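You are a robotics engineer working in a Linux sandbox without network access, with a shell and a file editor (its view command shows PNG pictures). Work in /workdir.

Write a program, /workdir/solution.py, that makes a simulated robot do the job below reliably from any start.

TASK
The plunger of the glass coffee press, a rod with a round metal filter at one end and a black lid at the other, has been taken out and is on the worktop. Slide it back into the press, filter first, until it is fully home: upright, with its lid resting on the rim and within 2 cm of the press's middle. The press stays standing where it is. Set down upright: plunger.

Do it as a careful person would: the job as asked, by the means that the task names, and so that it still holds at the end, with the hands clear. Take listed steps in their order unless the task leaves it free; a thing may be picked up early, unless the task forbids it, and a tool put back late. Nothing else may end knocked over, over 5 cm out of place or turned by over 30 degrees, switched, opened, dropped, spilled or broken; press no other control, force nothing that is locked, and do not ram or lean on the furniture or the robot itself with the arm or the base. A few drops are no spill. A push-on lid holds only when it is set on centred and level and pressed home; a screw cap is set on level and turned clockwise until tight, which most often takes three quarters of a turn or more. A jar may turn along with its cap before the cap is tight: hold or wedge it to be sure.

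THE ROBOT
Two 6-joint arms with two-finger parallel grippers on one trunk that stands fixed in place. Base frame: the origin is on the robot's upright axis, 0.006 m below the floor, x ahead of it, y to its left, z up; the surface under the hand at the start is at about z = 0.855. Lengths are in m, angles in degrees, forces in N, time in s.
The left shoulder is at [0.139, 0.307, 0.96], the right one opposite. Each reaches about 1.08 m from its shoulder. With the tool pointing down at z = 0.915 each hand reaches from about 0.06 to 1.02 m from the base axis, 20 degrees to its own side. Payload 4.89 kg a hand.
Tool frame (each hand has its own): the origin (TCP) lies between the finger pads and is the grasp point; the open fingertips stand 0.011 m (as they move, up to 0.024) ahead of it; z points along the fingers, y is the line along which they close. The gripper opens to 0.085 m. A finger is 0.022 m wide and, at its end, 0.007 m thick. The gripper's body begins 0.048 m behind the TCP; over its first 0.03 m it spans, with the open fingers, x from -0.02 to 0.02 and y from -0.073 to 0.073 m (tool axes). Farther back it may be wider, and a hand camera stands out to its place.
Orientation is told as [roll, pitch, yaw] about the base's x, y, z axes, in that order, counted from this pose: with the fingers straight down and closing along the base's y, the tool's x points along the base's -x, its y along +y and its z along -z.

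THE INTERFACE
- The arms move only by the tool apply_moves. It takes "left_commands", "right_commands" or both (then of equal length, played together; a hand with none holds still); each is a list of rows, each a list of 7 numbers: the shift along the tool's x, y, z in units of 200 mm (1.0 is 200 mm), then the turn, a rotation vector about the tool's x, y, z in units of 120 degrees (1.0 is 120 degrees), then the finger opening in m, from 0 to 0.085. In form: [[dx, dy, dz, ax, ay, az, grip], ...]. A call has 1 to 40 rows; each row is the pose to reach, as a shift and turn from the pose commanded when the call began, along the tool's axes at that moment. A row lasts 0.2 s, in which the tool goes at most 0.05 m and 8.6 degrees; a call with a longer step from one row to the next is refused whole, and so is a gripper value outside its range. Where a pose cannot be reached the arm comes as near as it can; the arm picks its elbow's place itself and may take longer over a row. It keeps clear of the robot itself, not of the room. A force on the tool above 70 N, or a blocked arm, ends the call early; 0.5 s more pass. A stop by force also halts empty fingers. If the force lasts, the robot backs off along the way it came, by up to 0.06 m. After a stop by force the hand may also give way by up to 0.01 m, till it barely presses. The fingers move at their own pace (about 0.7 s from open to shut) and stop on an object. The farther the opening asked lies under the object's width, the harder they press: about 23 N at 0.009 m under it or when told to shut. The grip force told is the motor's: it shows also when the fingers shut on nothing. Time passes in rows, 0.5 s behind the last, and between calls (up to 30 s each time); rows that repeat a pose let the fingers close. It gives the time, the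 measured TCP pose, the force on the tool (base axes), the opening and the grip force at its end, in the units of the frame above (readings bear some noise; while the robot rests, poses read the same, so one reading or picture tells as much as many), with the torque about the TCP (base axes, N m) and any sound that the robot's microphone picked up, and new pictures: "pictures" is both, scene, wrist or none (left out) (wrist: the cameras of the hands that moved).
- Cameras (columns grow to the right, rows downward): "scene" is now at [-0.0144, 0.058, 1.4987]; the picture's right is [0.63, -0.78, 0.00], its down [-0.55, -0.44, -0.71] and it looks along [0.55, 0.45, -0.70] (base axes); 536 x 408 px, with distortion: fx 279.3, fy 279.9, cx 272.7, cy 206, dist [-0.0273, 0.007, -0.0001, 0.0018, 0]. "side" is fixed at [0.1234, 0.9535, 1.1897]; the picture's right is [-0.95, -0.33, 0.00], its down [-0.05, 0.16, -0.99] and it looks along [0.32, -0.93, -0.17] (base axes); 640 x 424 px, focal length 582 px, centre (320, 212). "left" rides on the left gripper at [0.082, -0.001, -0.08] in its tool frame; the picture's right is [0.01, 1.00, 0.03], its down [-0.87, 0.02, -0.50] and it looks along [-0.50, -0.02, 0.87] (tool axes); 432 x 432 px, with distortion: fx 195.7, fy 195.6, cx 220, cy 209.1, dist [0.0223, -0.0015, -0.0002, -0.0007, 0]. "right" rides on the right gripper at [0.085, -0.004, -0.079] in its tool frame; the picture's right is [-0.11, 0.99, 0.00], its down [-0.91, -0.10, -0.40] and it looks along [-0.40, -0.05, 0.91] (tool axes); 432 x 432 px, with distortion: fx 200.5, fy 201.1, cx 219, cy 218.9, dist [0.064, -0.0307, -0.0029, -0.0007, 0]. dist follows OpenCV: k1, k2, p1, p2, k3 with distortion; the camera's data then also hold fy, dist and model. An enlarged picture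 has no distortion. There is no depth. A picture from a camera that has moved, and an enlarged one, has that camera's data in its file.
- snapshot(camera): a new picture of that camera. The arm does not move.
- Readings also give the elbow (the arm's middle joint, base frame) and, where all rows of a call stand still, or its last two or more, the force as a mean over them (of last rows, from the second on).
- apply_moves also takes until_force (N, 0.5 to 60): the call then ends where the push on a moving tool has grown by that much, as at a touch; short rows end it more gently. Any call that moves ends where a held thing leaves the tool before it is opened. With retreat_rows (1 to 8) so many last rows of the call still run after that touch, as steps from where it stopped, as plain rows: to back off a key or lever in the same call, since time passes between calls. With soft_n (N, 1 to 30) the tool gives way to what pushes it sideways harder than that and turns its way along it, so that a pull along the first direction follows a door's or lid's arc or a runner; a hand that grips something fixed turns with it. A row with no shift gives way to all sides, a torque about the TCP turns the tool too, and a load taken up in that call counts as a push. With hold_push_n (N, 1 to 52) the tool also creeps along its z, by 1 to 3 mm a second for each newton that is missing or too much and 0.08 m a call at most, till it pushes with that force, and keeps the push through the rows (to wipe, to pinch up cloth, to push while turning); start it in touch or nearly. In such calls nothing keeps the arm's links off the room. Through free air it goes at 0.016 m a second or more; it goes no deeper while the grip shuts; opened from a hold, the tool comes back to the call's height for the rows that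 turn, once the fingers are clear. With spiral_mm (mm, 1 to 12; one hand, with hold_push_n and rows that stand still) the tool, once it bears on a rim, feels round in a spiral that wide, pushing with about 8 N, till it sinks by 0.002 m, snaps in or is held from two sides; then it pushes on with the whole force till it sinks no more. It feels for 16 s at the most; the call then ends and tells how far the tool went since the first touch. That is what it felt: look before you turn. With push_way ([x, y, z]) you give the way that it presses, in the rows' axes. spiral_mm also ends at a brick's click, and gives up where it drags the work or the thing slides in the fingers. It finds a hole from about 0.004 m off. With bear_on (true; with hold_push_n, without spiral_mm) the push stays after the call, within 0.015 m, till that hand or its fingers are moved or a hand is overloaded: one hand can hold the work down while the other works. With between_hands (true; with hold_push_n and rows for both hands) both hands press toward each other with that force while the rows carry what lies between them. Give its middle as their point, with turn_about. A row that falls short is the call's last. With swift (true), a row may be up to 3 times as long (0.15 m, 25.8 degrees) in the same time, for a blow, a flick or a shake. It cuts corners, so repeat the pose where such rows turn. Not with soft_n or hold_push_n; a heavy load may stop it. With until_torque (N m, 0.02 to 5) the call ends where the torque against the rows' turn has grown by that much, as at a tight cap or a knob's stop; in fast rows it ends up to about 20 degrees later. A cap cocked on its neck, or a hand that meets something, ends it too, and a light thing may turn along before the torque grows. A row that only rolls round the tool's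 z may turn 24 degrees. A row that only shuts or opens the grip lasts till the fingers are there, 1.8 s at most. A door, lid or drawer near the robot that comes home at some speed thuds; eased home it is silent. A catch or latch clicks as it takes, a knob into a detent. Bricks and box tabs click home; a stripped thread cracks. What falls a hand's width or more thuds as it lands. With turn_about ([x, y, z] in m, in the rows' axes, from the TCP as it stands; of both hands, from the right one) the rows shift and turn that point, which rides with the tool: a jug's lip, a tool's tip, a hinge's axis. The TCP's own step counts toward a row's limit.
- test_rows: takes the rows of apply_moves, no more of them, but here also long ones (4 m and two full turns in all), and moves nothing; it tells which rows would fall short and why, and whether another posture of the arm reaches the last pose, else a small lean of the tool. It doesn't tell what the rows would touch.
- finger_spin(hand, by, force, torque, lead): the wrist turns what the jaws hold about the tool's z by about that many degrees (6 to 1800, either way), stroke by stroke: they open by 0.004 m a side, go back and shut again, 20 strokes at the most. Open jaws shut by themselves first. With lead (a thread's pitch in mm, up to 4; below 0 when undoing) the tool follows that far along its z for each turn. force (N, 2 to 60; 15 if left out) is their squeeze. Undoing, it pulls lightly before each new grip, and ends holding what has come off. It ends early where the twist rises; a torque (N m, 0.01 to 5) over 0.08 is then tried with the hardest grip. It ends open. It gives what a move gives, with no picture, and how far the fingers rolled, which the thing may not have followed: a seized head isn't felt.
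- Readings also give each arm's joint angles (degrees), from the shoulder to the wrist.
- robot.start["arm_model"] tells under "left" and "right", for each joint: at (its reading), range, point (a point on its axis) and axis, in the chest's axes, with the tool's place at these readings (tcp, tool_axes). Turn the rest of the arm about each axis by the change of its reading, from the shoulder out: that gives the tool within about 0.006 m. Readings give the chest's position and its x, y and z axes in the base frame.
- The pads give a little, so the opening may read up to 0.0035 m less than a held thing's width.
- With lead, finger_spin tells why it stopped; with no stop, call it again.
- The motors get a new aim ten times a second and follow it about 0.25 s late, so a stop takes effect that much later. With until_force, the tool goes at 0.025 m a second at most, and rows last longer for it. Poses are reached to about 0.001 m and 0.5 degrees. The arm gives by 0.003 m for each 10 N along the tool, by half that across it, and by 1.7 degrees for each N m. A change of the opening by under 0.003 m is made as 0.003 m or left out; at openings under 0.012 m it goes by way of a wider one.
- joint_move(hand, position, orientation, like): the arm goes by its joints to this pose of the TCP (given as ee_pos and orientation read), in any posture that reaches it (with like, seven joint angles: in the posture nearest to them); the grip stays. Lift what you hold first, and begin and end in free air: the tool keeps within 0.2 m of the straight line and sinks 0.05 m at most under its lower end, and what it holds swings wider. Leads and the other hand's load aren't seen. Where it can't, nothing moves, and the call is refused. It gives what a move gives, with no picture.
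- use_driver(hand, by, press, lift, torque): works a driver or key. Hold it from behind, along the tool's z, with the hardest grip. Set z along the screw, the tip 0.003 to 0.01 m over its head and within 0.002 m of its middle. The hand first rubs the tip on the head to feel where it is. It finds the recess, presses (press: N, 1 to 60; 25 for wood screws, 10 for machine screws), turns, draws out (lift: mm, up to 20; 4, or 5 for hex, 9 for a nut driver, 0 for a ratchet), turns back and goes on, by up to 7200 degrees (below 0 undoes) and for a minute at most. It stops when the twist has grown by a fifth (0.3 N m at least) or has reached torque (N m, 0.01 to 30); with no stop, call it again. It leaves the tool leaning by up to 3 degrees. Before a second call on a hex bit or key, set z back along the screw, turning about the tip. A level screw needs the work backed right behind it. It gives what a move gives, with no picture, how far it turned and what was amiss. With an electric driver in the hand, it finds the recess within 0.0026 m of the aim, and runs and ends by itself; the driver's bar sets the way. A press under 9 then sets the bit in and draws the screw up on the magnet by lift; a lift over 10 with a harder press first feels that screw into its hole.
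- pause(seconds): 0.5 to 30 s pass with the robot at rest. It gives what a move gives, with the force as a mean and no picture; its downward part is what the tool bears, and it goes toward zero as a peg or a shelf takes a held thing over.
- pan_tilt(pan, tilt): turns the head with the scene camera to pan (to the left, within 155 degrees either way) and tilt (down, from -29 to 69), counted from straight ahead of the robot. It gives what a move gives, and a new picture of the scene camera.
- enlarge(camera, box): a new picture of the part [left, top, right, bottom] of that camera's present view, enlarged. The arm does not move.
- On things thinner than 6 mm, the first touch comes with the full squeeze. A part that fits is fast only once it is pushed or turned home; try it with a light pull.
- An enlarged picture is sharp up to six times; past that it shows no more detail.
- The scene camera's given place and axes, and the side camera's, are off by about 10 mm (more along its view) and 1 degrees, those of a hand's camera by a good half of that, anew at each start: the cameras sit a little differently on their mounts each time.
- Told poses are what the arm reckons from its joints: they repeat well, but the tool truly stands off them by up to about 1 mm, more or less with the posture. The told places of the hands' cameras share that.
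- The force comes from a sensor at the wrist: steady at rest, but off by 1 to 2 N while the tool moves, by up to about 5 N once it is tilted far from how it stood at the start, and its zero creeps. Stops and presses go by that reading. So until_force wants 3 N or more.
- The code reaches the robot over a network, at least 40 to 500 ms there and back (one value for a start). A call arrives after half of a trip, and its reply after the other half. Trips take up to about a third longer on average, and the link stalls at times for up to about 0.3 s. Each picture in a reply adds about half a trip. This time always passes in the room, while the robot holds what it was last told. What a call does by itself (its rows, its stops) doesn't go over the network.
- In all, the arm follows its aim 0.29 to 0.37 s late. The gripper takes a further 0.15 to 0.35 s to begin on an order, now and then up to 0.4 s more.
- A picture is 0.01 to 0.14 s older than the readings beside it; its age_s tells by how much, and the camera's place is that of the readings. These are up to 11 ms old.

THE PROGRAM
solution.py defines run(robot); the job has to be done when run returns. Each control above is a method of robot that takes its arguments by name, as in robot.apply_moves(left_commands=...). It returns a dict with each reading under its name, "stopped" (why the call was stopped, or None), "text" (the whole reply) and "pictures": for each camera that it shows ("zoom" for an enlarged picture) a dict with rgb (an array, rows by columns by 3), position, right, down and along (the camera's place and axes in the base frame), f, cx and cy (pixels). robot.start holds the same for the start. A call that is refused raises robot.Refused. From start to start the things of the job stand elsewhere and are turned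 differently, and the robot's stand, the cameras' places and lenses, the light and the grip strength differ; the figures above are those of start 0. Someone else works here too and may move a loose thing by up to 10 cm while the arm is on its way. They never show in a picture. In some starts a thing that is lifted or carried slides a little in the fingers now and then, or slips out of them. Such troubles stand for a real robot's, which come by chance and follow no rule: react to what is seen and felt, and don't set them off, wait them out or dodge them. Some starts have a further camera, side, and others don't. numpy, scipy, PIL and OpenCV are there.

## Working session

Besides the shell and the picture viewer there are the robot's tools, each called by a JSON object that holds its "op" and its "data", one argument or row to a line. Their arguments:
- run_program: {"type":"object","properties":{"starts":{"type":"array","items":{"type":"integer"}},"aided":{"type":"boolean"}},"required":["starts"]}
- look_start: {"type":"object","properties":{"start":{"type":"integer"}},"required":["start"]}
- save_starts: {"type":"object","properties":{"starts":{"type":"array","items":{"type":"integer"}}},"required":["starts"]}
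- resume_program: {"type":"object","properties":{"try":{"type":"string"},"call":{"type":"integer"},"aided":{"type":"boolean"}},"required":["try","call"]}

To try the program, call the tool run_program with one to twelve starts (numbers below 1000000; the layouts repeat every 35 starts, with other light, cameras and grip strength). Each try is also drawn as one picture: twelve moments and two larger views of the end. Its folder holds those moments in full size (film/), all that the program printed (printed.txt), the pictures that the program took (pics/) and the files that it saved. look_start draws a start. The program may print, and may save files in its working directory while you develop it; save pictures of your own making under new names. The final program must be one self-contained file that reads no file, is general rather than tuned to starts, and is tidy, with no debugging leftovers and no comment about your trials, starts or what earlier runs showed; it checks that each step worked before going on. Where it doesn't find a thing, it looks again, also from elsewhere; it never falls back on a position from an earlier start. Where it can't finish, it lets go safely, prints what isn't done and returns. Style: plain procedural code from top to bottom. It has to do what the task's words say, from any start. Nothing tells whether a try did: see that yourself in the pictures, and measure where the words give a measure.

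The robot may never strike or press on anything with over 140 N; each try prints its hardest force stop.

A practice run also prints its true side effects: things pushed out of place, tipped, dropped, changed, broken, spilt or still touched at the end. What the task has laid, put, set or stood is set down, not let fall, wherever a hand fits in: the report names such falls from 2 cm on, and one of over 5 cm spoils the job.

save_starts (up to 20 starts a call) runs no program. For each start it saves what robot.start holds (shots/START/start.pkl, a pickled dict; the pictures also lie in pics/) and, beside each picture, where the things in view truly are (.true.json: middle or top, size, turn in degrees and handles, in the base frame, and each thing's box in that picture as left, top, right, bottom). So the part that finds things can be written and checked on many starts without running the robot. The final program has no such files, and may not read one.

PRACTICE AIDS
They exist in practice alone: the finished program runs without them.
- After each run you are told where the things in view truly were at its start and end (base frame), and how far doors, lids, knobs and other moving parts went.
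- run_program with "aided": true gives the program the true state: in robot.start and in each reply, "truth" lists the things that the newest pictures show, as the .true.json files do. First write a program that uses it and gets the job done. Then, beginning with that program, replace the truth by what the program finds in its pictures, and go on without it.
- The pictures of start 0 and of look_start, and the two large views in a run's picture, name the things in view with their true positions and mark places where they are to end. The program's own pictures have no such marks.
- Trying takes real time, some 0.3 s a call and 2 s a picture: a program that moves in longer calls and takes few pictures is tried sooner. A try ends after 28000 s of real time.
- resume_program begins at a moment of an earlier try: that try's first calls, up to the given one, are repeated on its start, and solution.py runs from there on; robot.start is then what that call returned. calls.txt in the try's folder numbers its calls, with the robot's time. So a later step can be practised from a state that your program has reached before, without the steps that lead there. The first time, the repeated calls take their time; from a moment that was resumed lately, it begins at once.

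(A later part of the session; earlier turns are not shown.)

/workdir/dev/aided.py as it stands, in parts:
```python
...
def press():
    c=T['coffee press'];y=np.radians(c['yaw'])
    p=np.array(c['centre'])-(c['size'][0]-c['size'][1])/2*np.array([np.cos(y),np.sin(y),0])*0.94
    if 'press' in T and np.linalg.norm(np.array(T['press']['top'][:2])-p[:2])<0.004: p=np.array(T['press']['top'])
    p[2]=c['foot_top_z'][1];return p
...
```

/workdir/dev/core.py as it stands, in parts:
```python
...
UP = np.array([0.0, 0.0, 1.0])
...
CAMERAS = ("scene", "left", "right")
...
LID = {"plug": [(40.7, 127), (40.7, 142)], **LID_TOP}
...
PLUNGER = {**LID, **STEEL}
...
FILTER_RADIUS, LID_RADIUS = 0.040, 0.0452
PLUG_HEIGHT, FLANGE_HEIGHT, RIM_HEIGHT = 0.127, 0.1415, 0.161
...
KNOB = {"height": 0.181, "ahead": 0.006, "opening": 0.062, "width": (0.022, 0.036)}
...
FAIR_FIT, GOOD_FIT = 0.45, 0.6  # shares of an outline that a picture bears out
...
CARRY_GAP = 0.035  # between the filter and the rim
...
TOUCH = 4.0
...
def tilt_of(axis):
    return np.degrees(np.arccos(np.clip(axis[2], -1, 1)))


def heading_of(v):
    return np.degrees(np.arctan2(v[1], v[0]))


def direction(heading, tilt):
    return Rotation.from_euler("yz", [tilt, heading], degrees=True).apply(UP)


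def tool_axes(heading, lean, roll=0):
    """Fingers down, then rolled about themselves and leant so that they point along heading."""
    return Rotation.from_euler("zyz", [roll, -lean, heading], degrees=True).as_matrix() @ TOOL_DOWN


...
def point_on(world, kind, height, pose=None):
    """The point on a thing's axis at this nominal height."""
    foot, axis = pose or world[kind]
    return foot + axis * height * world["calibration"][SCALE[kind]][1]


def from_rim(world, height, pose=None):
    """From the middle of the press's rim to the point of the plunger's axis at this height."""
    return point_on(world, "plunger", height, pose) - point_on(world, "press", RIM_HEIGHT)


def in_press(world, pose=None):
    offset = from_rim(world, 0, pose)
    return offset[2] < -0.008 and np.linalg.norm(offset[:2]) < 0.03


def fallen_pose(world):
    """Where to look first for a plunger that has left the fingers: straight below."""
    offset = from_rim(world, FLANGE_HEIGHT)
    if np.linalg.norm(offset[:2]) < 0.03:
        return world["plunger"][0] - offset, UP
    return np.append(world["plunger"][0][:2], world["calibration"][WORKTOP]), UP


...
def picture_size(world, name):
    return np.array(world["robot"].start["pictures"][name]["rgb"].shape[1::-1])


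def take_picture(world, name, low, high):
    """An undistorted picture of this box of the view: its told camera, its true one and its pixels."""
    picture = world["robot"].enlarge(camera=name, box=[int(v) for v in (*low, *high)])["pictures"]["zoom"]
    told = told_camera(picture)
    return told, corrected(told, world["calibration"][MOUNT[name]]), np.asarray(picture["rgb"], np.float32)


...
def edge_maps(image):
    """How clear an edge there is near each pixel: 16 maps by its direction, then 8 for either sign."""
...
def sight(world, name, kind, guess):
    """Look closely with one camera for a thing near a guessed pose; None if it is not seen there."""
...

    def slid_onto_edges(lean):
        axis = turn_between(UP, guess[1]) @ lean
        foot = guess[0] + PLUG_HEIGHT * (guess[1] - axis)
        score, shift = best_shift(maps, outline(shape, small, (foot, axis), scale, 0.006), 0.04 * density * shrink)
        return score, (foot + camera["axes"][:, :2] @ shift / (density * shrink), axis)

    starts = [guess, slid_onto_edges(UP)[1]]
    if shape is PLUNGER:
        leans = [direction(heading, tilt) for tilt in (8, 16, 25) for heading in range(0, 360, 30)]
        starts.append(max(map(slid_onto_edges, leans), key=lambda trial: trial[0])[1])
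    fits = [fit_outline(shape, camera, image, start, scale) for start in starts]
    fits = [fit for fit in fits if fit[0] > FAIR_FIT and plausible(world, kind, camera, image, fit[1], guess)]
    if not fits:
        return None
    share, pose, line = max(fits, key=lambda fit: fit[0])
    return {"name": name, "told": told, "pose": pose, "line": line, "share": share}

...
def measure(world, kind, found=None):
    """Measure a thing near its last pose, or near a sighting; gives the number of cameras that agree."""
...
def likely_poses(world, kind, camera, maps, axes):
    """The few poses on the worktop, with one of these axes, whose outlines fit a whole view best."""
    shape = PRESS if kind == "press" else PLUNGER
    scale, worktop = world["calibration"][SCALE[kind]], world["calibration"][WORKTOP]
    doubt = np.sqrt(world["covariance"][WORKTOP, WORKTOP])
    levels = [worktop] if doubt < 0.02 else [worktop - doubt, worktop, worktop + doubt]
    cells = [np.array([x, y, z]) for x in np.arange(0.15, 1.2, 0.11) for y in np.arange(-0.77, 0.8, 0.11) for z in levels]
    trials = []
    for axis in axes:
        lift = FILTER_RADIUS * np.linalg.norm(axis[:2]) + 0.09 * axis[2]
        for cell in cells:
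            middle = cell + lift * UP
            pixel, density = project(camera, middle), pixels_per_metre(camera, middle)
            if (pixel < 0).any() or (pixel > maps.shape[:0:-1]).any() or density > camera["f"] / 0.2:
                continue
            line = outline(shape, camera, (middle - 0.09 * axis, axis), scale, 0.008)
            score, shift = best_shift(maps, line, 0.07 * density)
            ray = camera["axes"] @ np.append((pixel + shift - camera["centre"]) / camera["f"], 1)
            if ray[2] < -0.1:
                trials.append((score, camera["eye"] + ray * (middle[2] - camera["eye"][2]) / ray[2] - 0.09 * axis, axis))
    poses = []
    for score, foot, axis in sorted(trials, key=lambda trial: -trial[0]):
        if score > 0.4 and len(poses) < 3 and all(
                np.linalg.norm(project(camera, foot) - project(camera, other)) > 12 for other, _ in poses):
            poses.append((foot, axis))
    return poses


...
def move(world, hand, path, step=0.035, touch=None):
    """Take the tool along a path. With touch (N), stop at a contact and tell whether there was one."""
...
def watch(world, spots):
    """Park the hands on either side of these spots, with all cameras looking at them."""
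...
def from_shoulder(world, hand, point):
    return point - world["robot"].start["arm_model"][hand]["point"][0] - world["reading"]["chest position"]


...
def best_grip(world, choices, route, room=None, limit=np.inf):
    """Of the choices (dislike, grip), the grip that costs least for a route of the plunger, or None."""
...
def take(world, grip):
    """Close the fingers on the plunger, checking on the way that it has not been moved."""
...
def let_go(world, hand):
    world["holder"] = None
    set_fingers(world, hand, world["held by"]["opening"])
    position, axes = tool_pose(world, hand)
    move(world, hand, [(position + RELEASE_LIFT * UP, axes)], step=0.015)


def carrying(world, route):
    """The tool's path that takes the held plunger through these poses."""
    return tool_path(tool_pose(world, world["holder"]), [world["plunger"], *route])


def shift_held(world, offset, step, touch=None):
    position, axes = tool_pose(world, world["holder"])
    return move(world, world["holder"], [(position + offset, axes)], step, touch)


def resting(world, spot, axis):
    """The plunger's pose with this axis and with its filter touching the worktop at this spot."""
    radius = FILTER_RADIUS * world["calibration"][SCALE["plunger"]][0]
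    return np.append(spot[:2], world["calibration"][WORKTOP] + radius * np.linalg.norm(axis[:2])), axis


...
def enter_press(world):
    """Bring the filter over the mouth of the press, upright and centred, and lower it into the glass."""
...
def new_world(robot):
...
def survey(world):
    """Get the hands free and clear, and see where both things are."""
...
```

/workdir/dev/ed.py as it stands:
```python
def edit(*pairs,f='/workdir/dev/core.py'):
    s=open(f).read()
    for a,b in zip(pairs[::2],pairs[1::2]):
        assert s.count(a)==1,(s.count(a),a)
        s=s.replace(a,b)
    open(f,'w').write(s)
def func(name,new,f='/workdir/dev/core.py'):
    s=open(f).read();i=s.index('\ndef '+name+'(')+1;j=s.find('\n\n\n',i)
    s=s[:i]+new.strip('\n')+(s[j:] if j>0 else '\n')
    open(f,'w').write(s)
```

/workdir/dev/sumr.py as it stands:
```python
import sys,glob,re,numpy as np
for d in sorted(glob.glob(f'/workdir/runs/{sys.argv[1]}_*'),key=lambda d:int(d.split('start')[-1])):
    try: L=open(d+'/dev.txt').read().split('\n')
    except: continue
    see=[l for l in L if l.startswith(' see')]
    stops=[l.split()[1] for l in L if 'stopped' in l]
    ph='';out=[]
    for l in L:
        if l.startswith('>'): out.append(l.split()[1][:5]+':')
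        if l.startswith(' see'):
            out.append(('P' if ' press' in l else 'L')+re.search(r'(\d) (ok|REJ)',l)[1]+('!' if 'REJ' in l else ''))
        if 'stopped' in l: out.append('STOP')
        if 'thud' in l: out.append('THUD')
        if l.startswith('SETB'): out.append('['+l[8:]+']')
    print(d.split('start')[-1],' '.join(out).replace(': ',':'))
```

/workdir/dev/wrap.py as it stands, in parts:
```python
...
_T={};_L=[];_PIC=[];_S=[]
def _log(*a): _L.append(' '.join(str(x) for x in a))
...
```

```bash
cd /workdir/dev && cp core.py core_v4.py && awk 'length>120{print FILENAME":"FNR": "length}' core.py; python - <<'E'
import ast,re
s=open('core.py').read();t=ast.parse(s)
names=[n.name for n in t.body if isinstance(n,(ast.FunctionDef,ast.ClassDef))]
for n in t.body:
    if isinstance(n,ast.Assign): names+=[x.id for x in ast.walk(n.targets[0]) if isinstance(x,ast.Name)]
print('unused',[n for n in names if len(re.findall(r'\b'+n+r'\b',s))<2])
for f in t.body:
    if isinstance(f,ast.FunctionDef):
        st={x.id for x in ast.walk(f) if isinstance(x,ast.Name) and isinstance(x.ctx,ast.Store)}|{a.arg for a in f.args.args}
        ld={x.id for x in ast.walk(f) if isinstance(x,ast.Name) and isinstance(x.ctx,ast.Load)}
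        if st-ld-{'_'} or st&set(names): print(f.name,'unused',st-ld-{'_'},'shadow',st&set(names))
E
sed -n '580,960p' core.py
```

```text
core.py:442: 122
core.py:455: 121
core.py:792: 123
core.py:794: 129
unused ['run']
def loosen(world, name):
    """A camera that has moved is off its told place in a slightly new way."""
    world["covariance"][MOUNT[name], MOUNT[name]] += np.diag([0.0003] * 3 + [0.0006] * 3) ** 2


def commands(world, hand, poses):
    """The tool's poses as the argument that apply_moves and test_rows take."""
    p0, axes0 = tool_pose(world, hand)
    rows = [[*(axes0.T @ (p - p0) / 0.2), *(np.degrees(rotvec_of(axes0.T @ axes)) / 120), world["opening"][hand]]
            for p, axes in poses]
    return {hand + "_commands": np.array(rows).tolist()}


def in_reach(world, hand, path):
    """Whether the robot, which also knows its own body, finds that the tool can follow this path."""
    try:
        return "fall short" not in world["robot"].test_rows(**commands(world, hand, path))["text"]
    except world["robot"].Refused:
        return False


def play(world, hand, poses, **options):
    """Play one row for each pose; a held plunger goes along. Gives why the call stopped, or None."""
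    p0, axes0 = tool_pose(world, hand)
    reply = world["robot"].apply_moves(**commands(world, hand, poses), **options)
    world["reading"].update(reply)
    if world["holder"] == hand:
        p1, axes1 = tool_pose(world, hand)
        foot, axis = world["plunger"]
        world["plunger"] = p1 + axes1 @ axes0.T @ (foot - p0), axes1 @ axes0.T @ axis
        if reply[hand + "_grip_width"] < 0.7 * world["held by"]["width"][0]:
            world["holder"], world["plunger"] = None, fallen_pose(world)
            raise Setback("the plunger slipped out of the fingers")
    return reply["stopped"]


def move(world, hand, path, step=0.035, touch=None):
    """Take the tool along a path. With touch (N), stop at a contact and tell whether there was one."""
    poses = steps_along([tool_pose(world, hand)] + path, step)
    options = {"until_force": touch} if touch else {}
    loosen(world, hand)
    for first in range(0, len(poses), 40):
        stopped = play(world, hand, poses[first:first + 40], **options)
        if stopped and touch:
            return True
        if stopped:
            raise Setback(f"the {hand} hand was {stopped}")
    if np.linalg.norm(tool_pose(world, hand)[0] - path[-1][0]) > 0.01:
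        raise Setback(f"the {hand} hand fell short of its aim")
    return False


def set_fingers(world, hand, opening):
    world["opening"][hand] = opening
    play(world, hand, [tool_pose(world, hand)] * 2)


def raised(world, hand, pose):
    """This pose of the tool at travel height at least. Fingers that point back turn down, to spare reach."""
    (position, axes), height = pose, world["calibration"][WORKTOP] + TRAVEL_HEIGHT
    if position[2] > height:
        return pose
    if axes[:2, 2] @ from_shoulder(world, hand, position)[:2] < 0:
        axes = turn_between(axes[:, 2], -UP) @ axes
    return np.append(position[:2], height), axes


def park(world, hand, y, target):
    """Take a hand high up, as near to this y as it safely goes, with its camera towards the target."""
    clear = raised(world, hand, tool_pose(world, hand))
    sideways = np.array([0, -0.1 if hand == "left" else 0.1, 0])
    for inward in np.arange(0, 0.35, 0.05):
        for x in np.clip(target[0] - 0.12, [0.38, 0.5], 0.55):
            post = np.array([x, y - np.sign(y) * inward, world["calibration"][WORKTOP] + WATCH_HEIGHT])
            for via in ([], [(post, clear[1])], [unwound(world, hand, post)]):
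                path = [clear, *via, (post, tool_axes(heading_of(target - post + sideways), 30))]
                if strain(world, hand, path) < np.inf and in_reach(world, hand, path):
                    move(world, hand, path)
                    return
    move(world, hand, [clear])


def watch(world, spots):
    """Park the hands on either side of these spots, with all cameras looking at them."""
    middle = np.mean(spots, 0)
    sides = [("left", max(spot[1] for spot in spots) + 0.26), ("right", min(spot[1] for spot in spots) - 0.26)]
    if sides[0][1] < tool_pose(world, "left")[0][1]:
        sides.reverse()
    for hand, y in sides:
        park(world, hand, np.clip(y, -0.45, 0.45), middle)
    gaze = unit(middle + 0.15 * UP - world["cameras"]["scene"]["eye"])
    reply = world["robot"].pan_tilt(pan=float(heading_of(gaze)), tilt=float(min(tilt_of(gaze) - 90, 68)))
    world["cameras"]["scene"] = told_camera(reply["pictures"]["scene"])
    loosen(world, "scene")


def from_shoulder(world, hand, point):
    return point - world["robot"].start["arm_model"][hand]["point"][0] - world["reading"]["chest position"]


def unwound(world, hand, position):
    """The pose at this position with the fingers down and the wrist in the middle of its range."""
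    return position, tool_axes(heading_of(from_shoulder(world, hand, position)), 0)


# ---------------------------------------------------------------- handling the plunger

def grip_pose(world, grip, pose=None, standoff=0.0):
    """The tool's pose for a grip (hand, part, the tool's axes if the plunger were upright)."""
    _, part, upright_axes = grip
    axes = turn_between(UP, (pose or world["plunger"])[1]) @ upright_axes
    return point_on(world, "plunger", part["height"], pose) - (part["ahead"] + standoff) * axes[:, 2], axes


def tool_path(tool, route):
    """The tool's poses that take the plunger from the first pose of a route through the others."""
    (position, axes), (foot, axis) = tool, route[0]
    swings = [turn_between(axis, pose[1]) for pose in route[1:]]
    return [(pose[0] + swing @ (position - foot), swing @ axes) for pose, swing in zip(route[1:], swings)]


def approach(world, grip, pose=None):
    """The path from where the hand is parked to just short of a grip, coming from above."""
    position, axes = grip_pose(world, grip, pose, STANDOFF)
    above = np.append(position[:2], max(position[2], world["calibration"][WORKTOP] + TRAVEL_HEIGHT))
    return [unwound(world, grip[0], tool_pose(world, grip[0])[0]), (above, axes), (position, axes)]


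def best_grip(world, choices, route, room=None, limit=np.inf):
    """Of the choices (dislike, grip), the grip that costs least for a route of the plunger, or None."""
    best = None
    for dislike, grip in sorted(choices, key=lambda choice: choice[0]):
        dislike += 0.4 * sum(other[:2] == grip[:2] and np.allclose(other[2], grip[2], atol=0.2)
                             for other in world["failed grips"])
        if dislike < limit:
            hand, tool = grip[0], grip_pose(world, grip, route[0])
            path = approach(world, grip, route[0]) + [tool] + tool_path(tool, route)
            path += [(path[-1][0] + RELEASE_LIFT * UP, path[-1][1]), raised(world, hand, path[-1])]
            cost = dislike + strain(world, hand, path, room)
            if cost < limit and in_reach(world, hand, path):
                limit, best = cost, grip
    return best


def still_there(world, grip, aim, slack):
    """Whether the plunger is where the hand aims. One that lies may be hidden by the hand."""
    seen = measure(world, "plunger") or tilt_of(world["plunger"][1]) > TOPPLED
    return seen and np.linalg.norm(grip_pose(world, grip)[0] - aim) < slack


def take(world, grip):
    """Close the fingers on the plunger, checking on the way that it has not been moved."""
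    if not grip:
        raise Setback("neither hand can take the plunger where it has to go")
    hand, part, _ = grip
    world["opening"][hand], world["held by"] = part["opening"], part
    world["failed grips"].append(grip)  # until it holds
    aim, path = grip_pose(world, grip)[0], approach(world, grip)
    move(world, hand, path[:-1])
    if move(world, hand, path[-1:], step=0.005, touch=TOUCH):
        raise Setback("something is in the hand's way")
    if not still_there(world, grip, aim, 0.02):
        raise Setback("the plunger is no longer where it was")
    move(world, hand, [grip_pose(world, grip, standoff=0.045), grip_pose(world, grip)], step=0.004, touch=TOUCH)
    if still_there(world, grip, tool_pose(world, hand)[0], 0.005):
        set_fingers(world, hand, 0)
        if part["width"][0] < world["reading"][hand + "_grip_width"] < part["width"][1]:
            world["holder"], world["failed grips"] = hand, []
            return
    let_go(world, hand)
    raise Setback("the fingers missed the plunger")


def let_go(world, hand):
    world["holder"] = None
    set_fingers(world, hand, world["held by"]["opening"])
    position, axes = tool_pose(world, hand)
    move(world, hand, [(position + RELEASE_LIFT * UP, axes)], step=0.015)


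def carrying(world, route):
    """The tool's path that takes the held plunger through these poses."""
    return tool_path(tool_pose(world, world["holder"]), [world["plunger"], *route])


def shift_held(world, offset, step, touch=None):
    position, axes = tool_pose(world, world["holder"])
    return move(world, world["holder"], [(position + offset, axes)], step, touch)


def resting(world, spot, axis):
    """The plunger's pose with this axis and with its filter touching the worktop at this spot."""
    radius = FILTER_RADIUS * world["calibration"][SCALE["plunger"]][0]
    return np.append(spot[:2], world["calibration"][WORKTOP] + radius * np.linalg.norm(axis[:2])), axis


def set_down(world, axis):
    """Line the held plunger up with this axis, lower it till something bears it, and let go."""
    if measure(world, "plunger") and not in_press(world):
        move(world, world["holder"], carrying(world, [(world["plunger"][0], axis)]), step=0.005)
    height = (world["plunger"][0] - resting(world, *world["plunger"])[0])[2]
    if not (height > 0.035 and shift_held(world, (0.03 - height) * UP, 0.005, TOUCH)):
        if not shift_held(world, -0.05 * UP, 0.0015, TOUCH):
            raise Setback("nothing bears the plunger")
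    let_go(world, world["holder"])


def raising(world, pose):
    """The choices of grip, and the route, to raise a lying plunger with its filter just off the worktop."""
    foot, axis = pose
    route = [pose]
    for share in np.linspace(0, 1, 7):
        low, leaning = resting(world, foot + 0.07 * share * axis, direction(heading_of(axis), tilt_of(axis) * (1 - share)))
        route.append((low + 0.008 * UP, leaning))
    return [(abs(lean - 62) / 100 + roll / 600 + abs(aside) / 150, (hand, KNOB, tool_axes(heading_of(axis) + aside, lean, roll)))
            for hand in HANDS for lean in (48, 62, 76) for roll in (0, 180) for aside in (0, -30, 30)], route


def lay_in_the_open(world, room):
    """Lift a lying plunger by its rod and lay it where there is room to stand it up, if that can be done."""
    foot, axis = world["plunger"]
    heading, high = heading_of(axis), (CLUTTER_HEIGHT + 0.02) * UP
    poses = [resting(world, np.array([x, y]), direction(heading + swing, 87))
             for x in np.arange(0.2, 0.9, 0.05) for y in np.arange(-0.5, 0.5, 0.05) for swing in range(-120, 121, 30)]
    poses.sort(key=lambda pose: 0.1 * np.linalg.norm(pose[0] - foot)
               - room["off limits"].query(np.linspace(pose[0], pose[0] + 0.22 * pose[1], 6)[:, :2])[0].min())
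    choices = [((lean - 87 + abs(aside)) / 40, (hand, ROD, tool_axes(heading + aside, lean, roll)))
               for hand in HANDS for lean, roll in ((87, 0), (87, 180), (112, 180)) for aside in (0, -30, 30)]
    for goal in poses[:40]:
        route = [(foot, axis), (np.append(foot[:2], goal[0][2]) + high, axis), (goal[0] + high, goal[1]), goal]
        grip = best_grip(world, choices, route, room)
        if grip and best_grip(world, *raising(world, goal), room, limit=0.8):
            take(world, grip)
            world["spot"] = world["plunger"]
            move(world, world["holder"], carrying(world, route[1:3]), step=0.015)
            set_down(world, goal[1])
            survey(world)
            return


def stand_up(world):
    """Raise a lying plunger by its knob and set it down upright."""
    room = map_worktop(world)
    roomy = best_grip(world, *raising(world, world["plunger"]), room, limit=1)
    if not roomy and tilt_of(world["plunger"][1]) > 65:
        lay_in_the_open(world, room)
    choices, route = raising(world, world["plunger"])
    take(world, best_grip(world, choices, route, room))
    world["spot"] = route[-1]
    move(world, world["holder"], carrying(world, route[1:]), step=0.012)
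    set_down(world, UP)


def pick_up(world):
    """Take the upright plunger and, unless it is in the press already, lift it higher than the rim."""
    foot = world["plunger"][0]
    over = point_on(world, "press", RIM_HEIGHT) + CARRY_GAP * UP
    lifted = np.append(foot[:2], over[2])
    way = [] if in_press(world) else [(lifted, UP), (over, UP)]
    choices = []
    for hand in HANDS:
        out = from_shoulder(world, hand, (foot + over) / 2)
        stretch = abs(np.linalg.norm(out) - 0.55)
        choices += [(stretch + lean / 100 + abs(aside) / 200, (hand, KNOB, tool_axes(heading_of(out) + aside, lean)))
                    for lean in (25, 35, 45, 55) for aside in (0, -30, 30)]
    take(world, best_grip(world, choices, [world["plunger"], *way, world["press"]]))
    if np.linalg.norm(lifted - over) > 2 * LID_RADIUS:
        world["spot"] = foot, UP
    if way:
        shift_held(world, lifted - foot, 0.015)


def measure_both(world):
    """While the plunger is held: measure the press, wherever it is now, and the plunger in the hand."""
    if not (measure(world, "press") or search(world, "press")):
        raise Setback("the press is out of sight")
    if not (measure(world, "plunger") or measure(world, "plunger")):
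        raise Setback("the plunger cannot be made out in the hand")


def enter_press(world):
    """Bring the filter over the mouth of the press, upright and centred, and lower it into the glass."""
    misses = 0
    for _ in range(12):
        rim, offset = point_on(world, "press", RIM_HEIGHT), from_rim(world, 0)
        gap = CARRY_GAP if np.linalg.norm(offset[:2]) > 0.01 else 0.02
        path = carrying(world, [(rim + np.append(offset[:2], gap), world["plunger"][1]), (rim + gap * UP, UP)])
        if strain(world, world["holder"], path) == np.inf:
            raise Setback("the press is out of reach with this grip")
        move(world, world["holder"], path, step=0.02)
        measure_both(world)
        offset = from_rim(world, 0)
        if np.linalg.norm(offset[:2]) > 0.003 or tilt_of(world["plunger"][1]) > 1.5:
            continue
        aside = 0.002 * direction(120 * misses, 90) if misses > 1 else 0
        shift_held(world, 0.008 * UP - offset + aside, 0.004, TOUCH)
        caught = shift_held(world, -0.025 * UP, 0.002, TOUCH)
        if not caught and measure(world, "plunger") and in_press(world) and tilt_of(world["plunger"][1]) < 4:
            return
        misses += 1
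    raise Setback("the filter does not go into the press")


def push_home(world):
    """Slide the plunger down, centre its lid and lower that onto the rim."""
    gap = from_rim(world, PLUG_HEIGHT)[2]
    if gap > 0.025:
        shift_held(world, 0.02 * UP - from_rim(world, PLUG_HEIGHT), 0.005, 2 * TOUCH)
    measure_both(world)
    for force in (TOUCH, TOUCH, 2 * TOUCH, 3 * TOUCH, 5 * TOUCH):
        if not in_press(world):
            raise Setback("the filter is not in the press")
        offset = from_rim(world, PLUG_HEIGHT)
        shift_held(world, np.append(-offset[:2], max(0.006 - offset[2], 0)), 0.003)
        touched = shift_held(world, -(from_rim(world, FLANGE_HEIGHT)[2] + 0.008) * UP, 0.0015, force)
        measure_both(world)
        if touched and is_home(world):
            return
    raise Setback("the lid does not go down onto the rim")


def put_back(world):
    """Free the hand safely: leave the plunger in the press, or set it down where it was taken from."""
    foot, axis = world["plunger"] if in_press(world) else world.pop("spot", world["plunger"])
    if np.linalg.norm((foot - world["plunger"][0])[:2]) > 0.01:
        shift_held(world, max(CARRY_GAP - from_rim(world, 0)[2], 0) * UP, 0.015)
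        above = np.append(foot[:2], world["plunger"][0][2])
        move(world, world["holder"], carrying(world, [(above, axis)]), step=0.02)
    set_down(world, axis)


# ---------------------------------------------------------------- the job

def new_world(robot):
    spread = [0.012] * 3 + [0.02] * 3 + ([0.006] * 3 + [0.012] * 3) * 2 + [0.006] * 4 + [0.05]
    covariance = np.diag(spread) ** 2
    covariance[18:22, 18:22] += 0.05 ** 2  # the two things are large or small together
    world = {"robot": robot, "reading": dict(robot.start), "opening": dict.fromkeys(HANDS, 0.085),
             "holder": None, "failed grips": [],
             "calibration": np.array([0.0] * 18 + [1.0] * 4 + [0.86]), "covariance": covariance,
             "cameras": {name: told_camera(robot.start["pictures"][name]) for name in CAMERAS}}
    for hand in HANDS:
        position, axes = tool_pose(world, hand)
        camera = world["cameras"][hand]
        camera.update(eye=axes.T @ (camera["eye"] - position), axes=axes.T @ camera["axes"])
    return world


def survey(world):
    """Get the hands free and clear, and see where both things are."""
    if world["holder"]:
        put_back(world)
    for kind in ("press", "plunger"):
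        if kind not in world:
            locate(world, kind)
    watch(world, [world["press"][0], world["plunger"][0]])
    locate(world, "press")
    locate(world, "plunger")


def insert(world):
    pick_up(world)
    if not in_press(world):
        enter_press(world)
    push_home(world)
    let_go(world, world["holder"])


def run(robot):
    world, setbacks = new_world(robot), []
    for attempt in range(TRIES + 2):  # the last rounds only clear up and check
        try:
            survey(world)
            if is_home(world):
                print("Done: the plunger is home, with its lid on the rim of the press.")
                return
            if attempt >= TRIES:
                break
            if tilt_of(world["plunger"][1]) > TOPPLED:
                stand_up(world)
            else:
```

```bash
cd /workdir/dev && python - <<'E'
from ed import *
func('raising','''
def raising(world, pose):
    """The choices of grip, and the route, to raise a lying plunger with its filter just off the worktop."""
    foot, axis = pose
    heading, route = heading_of(axis), [pose]
    for share in np.linspace(0, 1, 7):
        low, leaning = resting(world, foot + 0.07 * share * axis, direction(heading, tilt_of(axis) * (1 - share)))
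        route.append((low + 0.008 * UP, leaning))
    choices = [(abs(lean - 62) / 100 + roll / 600 + abs(aside) / 150,
                (hand, KNOB, tool_axes(heading + aside, lean, roll)))
               for hand in HANDS for lean in (48, 62, 76) for roll in (0, 180) for aside in (0, -30, 30)]
    return choices, route
''')
func('pick_up','''
def pick_up(world):
    """Take the standing plunger and lift it higher than the rim or, if it is in the press, straighten it."""
    foot, axis = world["plunger"]
    over = point_on(world, "press", RIM_HEIGHT) + CARRY_GAP * UP
    if in_press(world):
        over[2] = foot[2] + 0.015
    lifted = np.append(foot[:2], over[2])
    choices = []
    for hand in HANDS:
        out = from_shoulder(world, hand, (foot + over) / 2)
        stretch = abs(np.linalg.norm(out) - 0.55)
        choices += [(stretch + lean / 100 + abs(aside) / 200, (hand, KNOB, tool_axes(heading_of(out) + aside, lean)))
                    for lean in (25, 35, 45, 55) for aside in (0, -30, 30)]
    take(world, best_grip(world, choices, [(foot, axis), (lifted, axis), (over, UP), world["press"]]))
    if np.linalg.norm(lifted - over) > 2 * LID_RADIUS:
        world["spot"] = foot, UP
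    shift_held(world, lifted - foot, 0.015)
    if in_press(world):
        move(world, world["holder"], carrying(world, [(over, UP)]), step=0.004)
''')
edit('''    if not (measure(world, "plunger") or measure(world, "plunger")):''','''    if not any(measure(world, "plunger") for _ in range(2)):''',
'''    cells = [np.array([x, y, z]) for x in np.arange(0.15, 1.2, 0.11) for y in np.arange(-0.77, 0.8, 0.11) for z in levels]
''','''    cells = [np.array([x, y, z])
             for x in np.arange(0.15, 1.2, 0.11) for y in np.arange(-0.77, 0.8, 0.11) for z in levels]
''',
'''                trials.append((score, camera["eye"] + ray * (middle[2] - camera["eye"][2]) / ray[2] - 0.09 * axis, axis))
''','''                middle = camera["eye"] + ray * (middle[2] - camera["eye"][2]) / ray[2]
                trials.append((score, middle - 0.09 * axis, axis))
''')
E
cat > pre2.py <<'E'

def _pre(rb):
    w=new_world(rb);survey(w);k=int(w['plunger'][0][1]*100)
    tilt={10:5,11:5,13:12,14:12,15:9,16:9}.get(k,9)
    pick_up(w);enter_press(w);shift_held(w,0.025*UP-from_rim(w,PLUG_HEIGHT),0.01)
    move(w,w['holder'],carrying(w,[(w['plunger'][0],direction(k*100,tilt))]),step=0.004)
    shift_held(w,-0.04*UP,0.002,TOUCH);let_go(w,w['holder']);watch(w,[w['press'][0]])
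    r=rb.apply_moves(left_commands=[[0,0,0,0,0,0,0.085]]*2,right_commands=[[0,0,0,0,0,0,0.085]]*2,pictures='both')
    w['reading'].update(r);w['plunger']=fallen_pose(w);globals()['new_world']=lambda r:w;_log('> ====',tilt,_T['plunger'])
E
cat core.py pre2.py wrap.py > ../solution.py
```

```text
(no output)
```

{"op": "run_program", "data": {
  "starts": [3,5,13,17],
  "aided": true
}}

```text
start 3: the program ran to its end; ended at 80 s after 69 calls; force stops 0; side effects: none; picture: runs/021_start3/film.png
truly, at the start (base frame, m): plunger middle [0.472, 0.114, 0.975], turned 24.0 degrees; press top [0.592, -0.059, 0.89], turned -156.0 degrees; canister lid middle [0.673, 0.275, 1.019], turned -170.0 degrees; coffee press middle [0.568, -0.069, 0.961], turned -156.0 degrees; cocoa canister middle [0.673, 0.275, 0.949], turned -170.0 degrees; flask cap middle [0.787, 0.135, 1.103], turned 126.0 degrees; mug middle [0.748, -0.009, 0.923], turned 92.0 degrees; vacuum flask middle [0.787, 0.135, 0.987], turned 126.0 degrees; tap spout middle [0.71, 0.693, 1.138], turned to 0.0 degrees (shut 0.0, open 60.0)
truly, at the end (base frame, m): plunger middle [0.591, -0.058, 0.996], turned 23.0 degrees; canister lid middle [0.673, 0.275, 1.019], turned -170.0 degrees; flask cap middle [0.787, 0.135, 1.103], turned 126.0 degrees
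truly, parts that move: tap spout turns from 0 (shut) to 60 (open) degrees: 0 at the start, 0 to 0 on the way, 0 at the end; top brewing unit drawer slides from 0 (shut) to 453 (open) mm: 0 at the start, 0 to 0 on the way, 0 at the end
Done: the plunger is home, with its lid on the rim of the press.

start 5: the program ran to its end; ended at 474 s after 344 calls; force stops 0; side effects: none; picture: runs/021_start5/film.png
truly, at the start (base frame, m): plunger middle [0.56, 0.141, 0.941], turned 0.0 degrees; press top [0.557, -0.163, 0.859], turned 84.0 degrees; coffee press middle [0.559, -0.139, 0.927], turned 84.0 degrees; tap spout middle [0.75, 0.507, 1.099], turned to 0.0 degrees (shut 0.0, open 60.0); bag of sugar middle [0.655, -0.358, 0.911], turned 174.0 degrees; mug middle [0.707, -0.011, 0.895], turned 83.0 degrees; top brewing unit drawer middle [0.466, -0.138, 0.734], slid to 0.0 (shut 0.0, open 0.439)
truly, at the end (base frame, m): plunger middle [0.557, -0.163, 0.961], turned 0.0 degrees; bag of sugar middle [0.655, -0.358, 0.911], turned 174.0 degrees
truly, parts that move: tap spout turns from 0 (shut) to 60 (open) degrees: 0 at the start, 0 to 0 on the way, 0 at the end; top brewing unit drawer slides from 0 (shut) to 439 (open) mm: 0 at the start, 0 to 0 on the way, 0 at the end; tap lever turns from 0 (shut) to 40 (open) degrees: -0 at the start, -0 to -0 on the way, -0 at the end
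Setback: the plunger is nowhere to be seen on the worktop.
Done: the plunger is home, with its lid on the rim of the press.

start 13: the program ran to its end; ended at 160 s after 143 calls; force stops 0; side effects: none; picture: runs/021_start13/film.png
truly, at the start (base frame, m): plunger middle [0.558, 0.163, 0.94], turned 125.0 degrees; press top [0.303, -0.069, 0.857], turned 52.0 degrees; bag of sugar middle [0.658, 0.353, 0.91], turned 139.0 degrees; flask cap middle [0.701, 0.107, 0.972], turned 10.0 degrees; coffee press middle [0.318, -0.049, 0.926], turned 52.0 degrees; vacuum flask middle [0.701, 0.107, 0.907], turned 10.0 degrees; mug middle [0.684, -0.035, 0.892], turned 96.0 degrees; tap spout middle [0.593, 0.691, 1.099], turned to 0.0 degrees (shut 0.0, open 60.0)
truly, at the end (base frame, m): plunger middle [0.303, -0.069, 0.96], turned 126.0 degrees
truly, parts that move: tap spout turns from 0 (shut) to 60 (open) degrees: 0 at the start, 0 to 0 on the way, 0 at the end; top brewing unit drawer slides from 0 (shut) to 443 (open) mm: 0 at the start, 0 to 0 on the way, 0 at the end
Done: the plunger is home, with its lid on the rim of the press.

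start 17: the program ran to its end; ended at 202 s after 177 calls; force stops 0; side effects: none; picture: runs/021_start17/film.png
truly, at the start (base frame, m): plunger middle [0.412, 0.035, 0.941], turned -120.0 degrees; bag of sugar middle [0.67, 0.066, 0.911], turned 96.0 degrees; bag of sugar middle [0.632, -0.232, 0.911], turned 81.0 degrees; coffee press middle [0.374, -0.139, 0.927], turned 12.0 degrees; mug middle [0.634, -0.074, 0.893], turned 86.0 degrees; tap spout middle [0.694, 0.529, 1.099], turned to 0.0 degrees (shut 0.0, open 60.0); tap lever middle [0.762, 0.469, 0.913], turned to -0.0 degrees (shut 0.0, open 40.0); top brewing unit drawer middle [0.435, -0.126, 0.733], slid to 0.0 (shut 0.0, open 0.439)
truly, at the end (base frame, m): plunger middle [0.35, -0.145, 0.961], turned -120.0 degrees
truly, parts that move: tap spout turns from 0 (shut) to 60 (open) degrees: 0 at the start, 0 to 0 on the way, 0 at the end; tap lever turns from 0 (shut) to 40 (open) degrees: -0 at the start, -0 to -0 on the way, -0 at the end; top brewing unit drawer slides from 0 (shut) to 439 (open) mm: 0 at the start, 0 to 0 on the way, 0 at the end
Done: the plunger is home, with its lid on the rim of the press.
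```

```bash
cd /workdir/dev && python sumr.py 021 | sed 's/ .*====/ /'; for s in 3 5 13 17; do echo == $s; cut -c1-200 ../runs/021_start$s/dev.txt | sed -n '/====/,$p' | grep -v " mv\| press " | head -12; done
```

```text
3 :watch:P3 L3
5 :watch:P3 L3! L2! L2! L2! searc:watch:searc:watch:searc:watch:searc:watch:searc:watch:P3 L3! L2! L2! L2! searc:watch:searc:L3! L2 pick_:L3 L3 push_:P3 L3 STOP P3 L3 let_g:watch:P3 L3
13 :watch:P3 searc:watch:searc:L3! L2 pick_:L3! L2 L3 push_:P3 L3 STOP P3 L3 let_g:watch:P3 L3
17 :watch:P3 L3! L2! L2! L2! searc:watch:searc:watch:searc:L2 pick_:L3 L3 push_:P3 L3 STOP P3! P2 L3 let_g:watch:P3 L3
== 3
> ==== 5 {'name': 'plunger', 'centre': [0.591, -0.058, 0.996], 'size': [0.094, 0.094, 0.193], 'yaw': 23.0, 'tilt': 0, 'foot_top_z': [0.899, 1.093], 'handles': [[0.591, -0.058, 1.085]]}
> watch
 see 38 plunger s:0.98 l:0.95 r:0.93 3 ok at [ 0.5917 -0.0572  0.903 ] tilt 0.2 ERR foot [0.7 0.8 3.5] top [1.4 0.8 3.5] [1.031 1.013 1.031 1.022 0.882]
cpu 6.228145199
== 5
> ==== 12 {'name': 'plunger', 'centre': [0.573, -0.178, 0.98], 'size': [0.09, 0.09, 0.187], 'yaw': 1.0, 'tilt': 12, 'foot_top_z': [0.875, 1.085], 'handles': [[0.586, -0.189, 1.064]]}
> watch
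 see 33 plunger s:0.46 l:0.45 r:0.62 3 REJECT  [0.996 0.98  0.996 0.99  0.847]
 see 33 plunger  2 REJECT  [0.996 0.98  0.996 0.99  0.847]
 see 33 plunger  2 REJECT  [0.996 0.98  0.996 0.99  0.847]
 see 33 plunger  2 REJECT  [0.996 0.98  0.996 0.99  0.847]
> search plunger
> watch
> search plunger
> watch
> search plunger
> watch
== 13
> ==== 9 {'name': 'plunger', 'centre': [0.288, -0.064, 0.979], 'size': [0.091, 0.091, 0.189], 'yaw': 124.0, 'tilt': 8, 'foot_top_z': [0.877, 1.081], 'handles': [[0.277, -0.06, 1.065]]}
> watch
> search plunger
> watch
> search plunger
 see 68 plunger s:0.57 l:X r:X s:0.56 s:X s:X s:X s:X s:X s:X s:X s:X l:X l:X l:X l:X l:X l:X l:X l:X l:X r:X r:X r:X r:X r:X r:X r:X r:X r:X s:0.79 l:0.69 r:0.67 3 REJECT  [1.006 0.989 1.005 0.997 0.
 see 68 plunger  2 ok at [ 0.2992 -0.0687  0.8842] tilt 7.0 ERR foot [-0.8 -0.3 -1.1] top [ 2.1  0.6 -0.8] [1.006 0.99  1.007 0.998 0.845]
> pick_up
 see 71 plunger s:0.69 l:0.81 r:0.71 3 REJECT  [1.006 0.99  1.007 0.998 0.845]
 see 71 plunger  2 ok at [ 0.3015 -0.0675  0.8849] tilt 7.9 ERR foot [ 1.5  0.8 -0.5] top [ 0.8 -0.2 -0.5] [1.006 0.99  1.007 0.998 0.845]
 see 74 plunger s:0.59 l:0.81 r:0.78 3 ok at [ 0.3012 -0.0663  0.8853] tilt 7.7 ERR foot [ 1.2  2.  -0.1] top [ 0.9  0.2 -0.1] [1.007 0.99  1.007 0.998 0.845]
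> push_home
== 17
> ==== 9 {'name': 'plunger', 'centre': [0.357, -0.158, 0.979], 'size': [0.091, 0.091, 0.187], 'yaw': -120.0, 'tilt': 8, 'foot_top_z': [0.878, 1.08], 'handles': [[0.362, -0.168, 1.064]]}
> watch
 see 33 plunger s:0.62 l:0.54 r:0.51 3 REJECT  [0.999 0.982 0.999 0.99  0.849]
 see 33 plunger  2 REJECT  [0.999 0.982 0.999 0.99  0.849]
 see 33 plunger  2 REJECT  [0.999 0.982 0.999 0.99  0.849]
 see 33 plunger  2 REJECT  [0.999 0.982 0.999 0.99  0.849]
> search plunger
> watch
> search plunger
> watch
> search plunger
 see 97 plunger s:0.46 s:X s:X s:X s:X s:X s:X s:X s:X l:0.52 l:0.52 l:X l:X l:X l:X l:X l:X l:X r:X r:0.54 r:X r:X r:X r:X r:X r:X r:X s:X s:X s:X s:X s:X s:X s:X s:X s:X l:X l:X l:X l:X l:X l:X l:X 
```

```bash
cd /workdir/dev && python - <<'E'
from ed import *
func('search','''
def confirm(world, name, kind, guess):
    """Whether one camera clearly sees the thing near a guessed pose and the others do not object."""
    found = sight(world, name, kind, guess)
    return bool(found and found["share"] > GOOD_FIT and measure(world, kind, found))


def search(world, kind):
    """Look for a thing all over the worktop, with one camera after the other, and then on the press."""
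    lying, propped = ([direction(heading, tilt) for heading in range(0, 360, 15)] for tilt in (88, 52))
    for name in CAMERAS:
        _, camera, image = take_picture(world, name, (0, 0), picture_size(world, name))
        maps = edge_maps(image)
        for axes in [[UP]] if kind == "press" else [[UP], lying, propped]:
            if any(confirm(world, name, kind, guess) for guess in likely_poses(world, kind, camera, maps, axes)):
                return True
    if kind == "press":
        return False
    perched = point_on(world, "press", RIM_HEIGHT - PLUG_HEIGHT + 0.004), UP
    return any(confirm(world, name, kind, perched) for name in CAMERAS)
''')
edit("    if shape is PLUNGER:\n","    if shape in (PLUNGER, LID):\n")
E
cat core.py pre2.py wrap.py > ../solution.py
```

```text
(no output)
```

{"op": "run_program", "data": {
  "starts": [5,13,17],
  "aided": true
}}

```text
start 5: the program ran to its end; ended at 163 s after 136 calls; force stops 0; side effects: none; picture: runs/022_start5/film.png
truly, at the start (base frame, m): plunger middle [0.56, 0.141, 0.941], turned 0.0 degrees; press top [0.557, -0.163, 0.859], turned 84.0 degrees; coffee press middle [0.559, -0.139, 0.927], turned 84.0 degrees; tap spout middle [0.75, 0.507, 1.099], turned to 0.0 degrees (shut 0.0, open 60.0); bag of sugar middle [0.655, -0.358, 0.911], turned 174.0 degrees; mug middle [0.707, -0.011, 0.895], turned 83.0 degrees; top brewing unit drawer middle [0.466, -0.138, 0.734], slid to 0.0 (shut 0.0, open 0.439)
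truly, at the end (base frame, m): plunger middle [0.557, -0.164, 0.961], turned 0.0 degrees; bag of sugar middle [0.655, -0.358, 0.911], turned 174.0 degrees
truly, parts that move: tap spout turns from 0 (shut) to 60 (open) degrees: 0 at the start, 0 to 0 on the way, 0 at the end; top brewing unit drawer slides from 0 (shut) to 439 (open) mm: 0 at the start, 0 to 0 on the way, 0 at the end; tap lever turns from 0 (shut) to 40 (open) degrees: -0 at the start, -0 to -0 on the way, -0 at the end
Done: the plunger is home, with its lid on the rim of the press.

start 13: the program ran to its end; ended at 164 s after 144 calls; force stops 0; side effects: none; picture: runs/022_start13/film.png
truly, at the start (base frame, m): plunger middle [0.558, 0.163, 0.94], turned 125.0 degrees; press top [0.303, -0.069, 0.857], turned 52.0 degrees; bag of sugar middle [0.658, 0.353, 0.91], turned 139.0 degrees; flask cap middle [0.701, 0.107, 0.972], turned 10.0 degrees; coffee press middle [0.318, -0.049, 0.926], turned 52.0 degrees; vacuum flask middle [0.701, 0.107, 0.907], turned 10.0 degrees; mug middle [0.684, -0.035, 0.892], turned 96.0 degrees; tap spout middle [0.593, 0.691, 1.099], turned to 0.0 degrees (shut 0.0, open 60.0)
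truly, at the end (base frame, m): plunger middle [0.303, -0.069, 0.96], turned 126.0 degrees
truly, parts that move: tap spout turns from 0 (shut) to 60 (open) degrees: 0 at the start, 0 to 0 on the way, 0 at the end; top brewing unit drawer slides from 0 (shut) to 443 (open) mm: 0 at the start, 0 to 0 on the way, 0 at the end
Done: the plunger is home, with its lid on the rim of the press.

start 17: the program ran to its end; ended at 135 s after 129 calls; force stops 0; side effects: none; picture: runs/022_start17/film.png
truly, at the start (base frame, m): plunger middle [0.412, 0.035, 0.941], turned -120.0 degrees; bag of sugar middle [0.67, 0.066, 0.911], turned 96.0 degrees; bag of sugar middle [0.632, -0.232, 0.911], turned 81.0 degrees; coffee press middle [0.374, -0.139, 0.927], turned 12.0 degrees; mug middle [0.634, -0.074, 0.893], turned 86.0 degrees; tap spout middle [0.694, 0.529, 1.099], turned to 0.0 degrees (shut 0.0, open 60.0); tap lever middle [0.762, 0.469, 0.913], turned to -0.0 degrees (shut 0.0, open 40.0); top brewing unit drawer middle [0.435, -0.126, 0.733], slid to 0.0 (shut 0.0, open 0.439)
truly, at the end (base frame, m): plunger middle [0.351, -0.144, 0.961], turned -120.0 degrees
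truly, parts that move: tap spout turns from 0 (shut) to 60 (open) degrees: 0 at the start, 0 to 0 on the way, 0 at the end; tap lever turns from 0 (shut) to 40 (open) degrees: -0 at the start, -0 to -0 on the way, -0 at the end; top brewing unit drawer slides from 0 (shut) to 439 (open) mm: 0 at the start, 0 to 0 on the way, 0 at the end
Done: the plunger is home, with its lid on the rim of the press.
```

```bash
cd /workdir/dev && python sumr.py 022; for s in 5 13 17; do echo == $s; cat ../runs/022_start$s/dev.txt | sed -n '/====/,$p' | grep -v " mv\| press " | sed 's/[slr]:X //g' | cut -c1-190| head -12; done
```

```text
5 searc:P2 searc:L2 watch:P3 L3 pick_:L3 L3 enter:P3! P2 L3 L3 STOP let_g:watch:====:watch:P3 L3! L2! L2! L2! searc:L3 pick_:L3 L3 push_:P3 L3 STOP P3 L3 let_g:watch:P3 L3
13 searc:P2 searc:L3 watch:P3 L3 pick_:L3 L3 enter:P3 L3 P3 L3 L3 STOP let_g:watch:====:watch:P3 L2! searc:L3 pick_:L3! L2 L3 push_:P3 L3 STOP P3 L3 let_g:watch:P3 L3
17 searc:P2 searc:L2 watch:P3 L3 pick_:L3 L3 enter:P3 L3 L3 STOP let_g:watch:====:watch:P3 L3! L2! L2! L2! searc:L3! L2 pick_:L3 L3 push_:P3 L3 STOP P3 L3 let_g:watch:P3 L3
== 5
> ==== 12 {'name': 'plunger', 'centre': [0.572, -0.177, 0.98], 'size': [0.09, 0.09, 0.187], 'yaw': 1.0, 'tilt': 12, 'foot_top_z': [0.876, 1.084], 'handles': [[0.586, -0.188, 1.064]]}
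> watch
 see 33 plunger s:0.49 l:0.46 r:0.66 3 REJECT  [0.997 0.98  0.996 0.99  0.847]
 see 33 plunger  2 REJECT  [0.997 0.98  0.996 0.99  0.847]
 see 33 plunger  2 REJECT  [0.997 0.98  0.996 0.99  0.847]
 see 33 plunger  2 REJECT  [0.997 0.98  0.996 0.99  0.847]
> search plunger
 see 66 plunger s:0.46 s:0.53 r:0.60 s:0.85 l:0.90 r:0.75 3 ok at [ 0.5582 -0.1652  0.8877] tilt 11.3 ERR foot [ 1.4 -0.2 -0.9] top [-0.3  1.1 -0.4] [0.997 0.98  0.996 0.99  0.847]
> pick_up
 see 69 plunger s:0.84 l:0.89 r:0.70 3 ok at [ 0.558  -0.165   0.8877] tilt 11.4 ERR foot [ 1.3  0.1 -0.8] top [-0.1  1.1 -0.5] [0.997 0.98  0.996 0.99  0.847]
 see 72 plunger s:0.69 l:0.74 r:0.73 3 ok at [ 0.5583 -0.1649  0.8875] tilt 11.3 ERR foot [ 1.6  0.1 -1. ] top [-0.2  1.1 -0.6] [0.996 0.98  0.996 0.99  0.847]
> push_home
== 13
> ==== 9 {'name': 'plunger', 'centre': [0.288, -0.063, 0.979], 'size': [0.091, 0.091, 0.189], 'yaw': 126.0, 'tilt': 8, 'foot_top_z': [0.876, 1.081], 'handles': [[0.276, -0.06, 1.064]]}
> watch
 see 40 plunger s:0.60 r:0.52 2 REJECT  [1.006 0.989 1.005 0.997 0.843]
> search plunger
 see 73 plunger s:0.46 r:0.52 s:0.79 l:0.68 r:0.81 3 ok at [ 0.3021 -0.0669  0.8832] tilt 8.7 ERR foot [ 0.9 -0.6 -2.2] top [-0.4 -0.4 -2.4] [1.006 0.989 1.005 0.997 0.843]
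> pick_up
 see 76 plunger s:0.63 l:0.80 r:0.92 3 REJECT  [1.006 0.989 1.005 0.997 0.843]
 see 76 plunger  2 ok at [ 0.3003 -0.0668  0.8833] tilt 8.0 ERR foot [-0.9 -0.5 -2.2] top [-0.  -0.9 -2. ] [1.006 0.989 1.005 0.997 0.843]
 see 79 plunger s:0.63 l:0.81 r:0.90 3 ok at [ 0.3006 -0.0664  0.883 ] tilt 8.0 ERR foot [-0.6 -0.1 -2.5] top [ 0.2 -0.6 -2.3] [1.006 0.989 1.005 0.997 0.843]
> push_home
 see 85 plunger s:0.62 l:0.83 r:0.80 3 ok at [ 0.3032 -0.0692  0.8982] tilt 0.4 ERR foot [-0.9  0.9 -2.3] top [ 0.2 -0.6 -2.2] [1.006 0.989 1.005 0.997 0.843]
 see 91 plunger s:0.73 l:0.88 r:0.70 3 ok at [ 0.3033 -0.0703  0.8641] tilt 0.6 ERR foot [ 0.3 -1.3 -2.4] top [-0.6  0.2 -2.4] [1.006 0.989 1.005 0.997 0.843]
== 17
> ==== 9 {'name': 'plunger', 'centre': [0.357, -0.157, 0.979], 'size': [0.091, 0.091, 0.187], 'yaw': -120.0, 'tilt': 7, 'foot_top_z': [0.879, 1.08], 'handles': [[0.362, -0.166, 1.064]]}
> watch
 see 33 plunger s:0.60 l:0.47 r:0.50 3 REJECT  [0.999 0.981 0.998 0.99  0.849]
 see 33 plunger  2 REJECT  [0.999 0.981 0.998 0.99  0.849]
 see 33 plunger  2 REJECT  [0.999 0.981 0.998 0.99  0.849]
 see 33 plunger  2 REJECT  [0.999 0.981 0.998 0.99  0.849]
> search plunger
 see 59 plunger l:0.55 l:0.51 r:0.55 r:0.68 s:0.75 l:0.97 3 REJECT  [0.999 0.981 0.998 0.99  0.849]
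 see 59 plunger  2 ok at [ 0.3523 -0.1471  0.8878] tilt 6.8 ERR foot [0.7 0.  1.7] top [1.1 0.6 1.7] [0.999 0.981 0.998 0.989 0.849]
> pick_up
 see 62 plunger s:0.78 l:0.80 r:0.82 3 ok at [ 0.3522 -0.1465  0.8876] tilt 7.3 ERR foot [0.6 0.7 1.4] top [ 1.5 -0.1  1.2] [0.998 0.981 0.998 0.989 0.848]
 see 65 plunger s:0.61 l:0.86 r:0.80 3 ok at [ 0.3524 -0.1464  0.8875] tilt 7.3 ERR foot [0.9 0.8 1.3] top [ 1.5 -0.1  1.2] [0.998 0.981 0.998 0.989 0.848]
```

```bash
cd /workdir && cp dev/core.py dev/core_v5.py && cp dev/core.py solution.py && awk 'length>120' solution.py | wc -l && md5sum solution.py
```

```text
0
fd74eca5c62405a0b3f3a7fe21c171d9  solution.py
```

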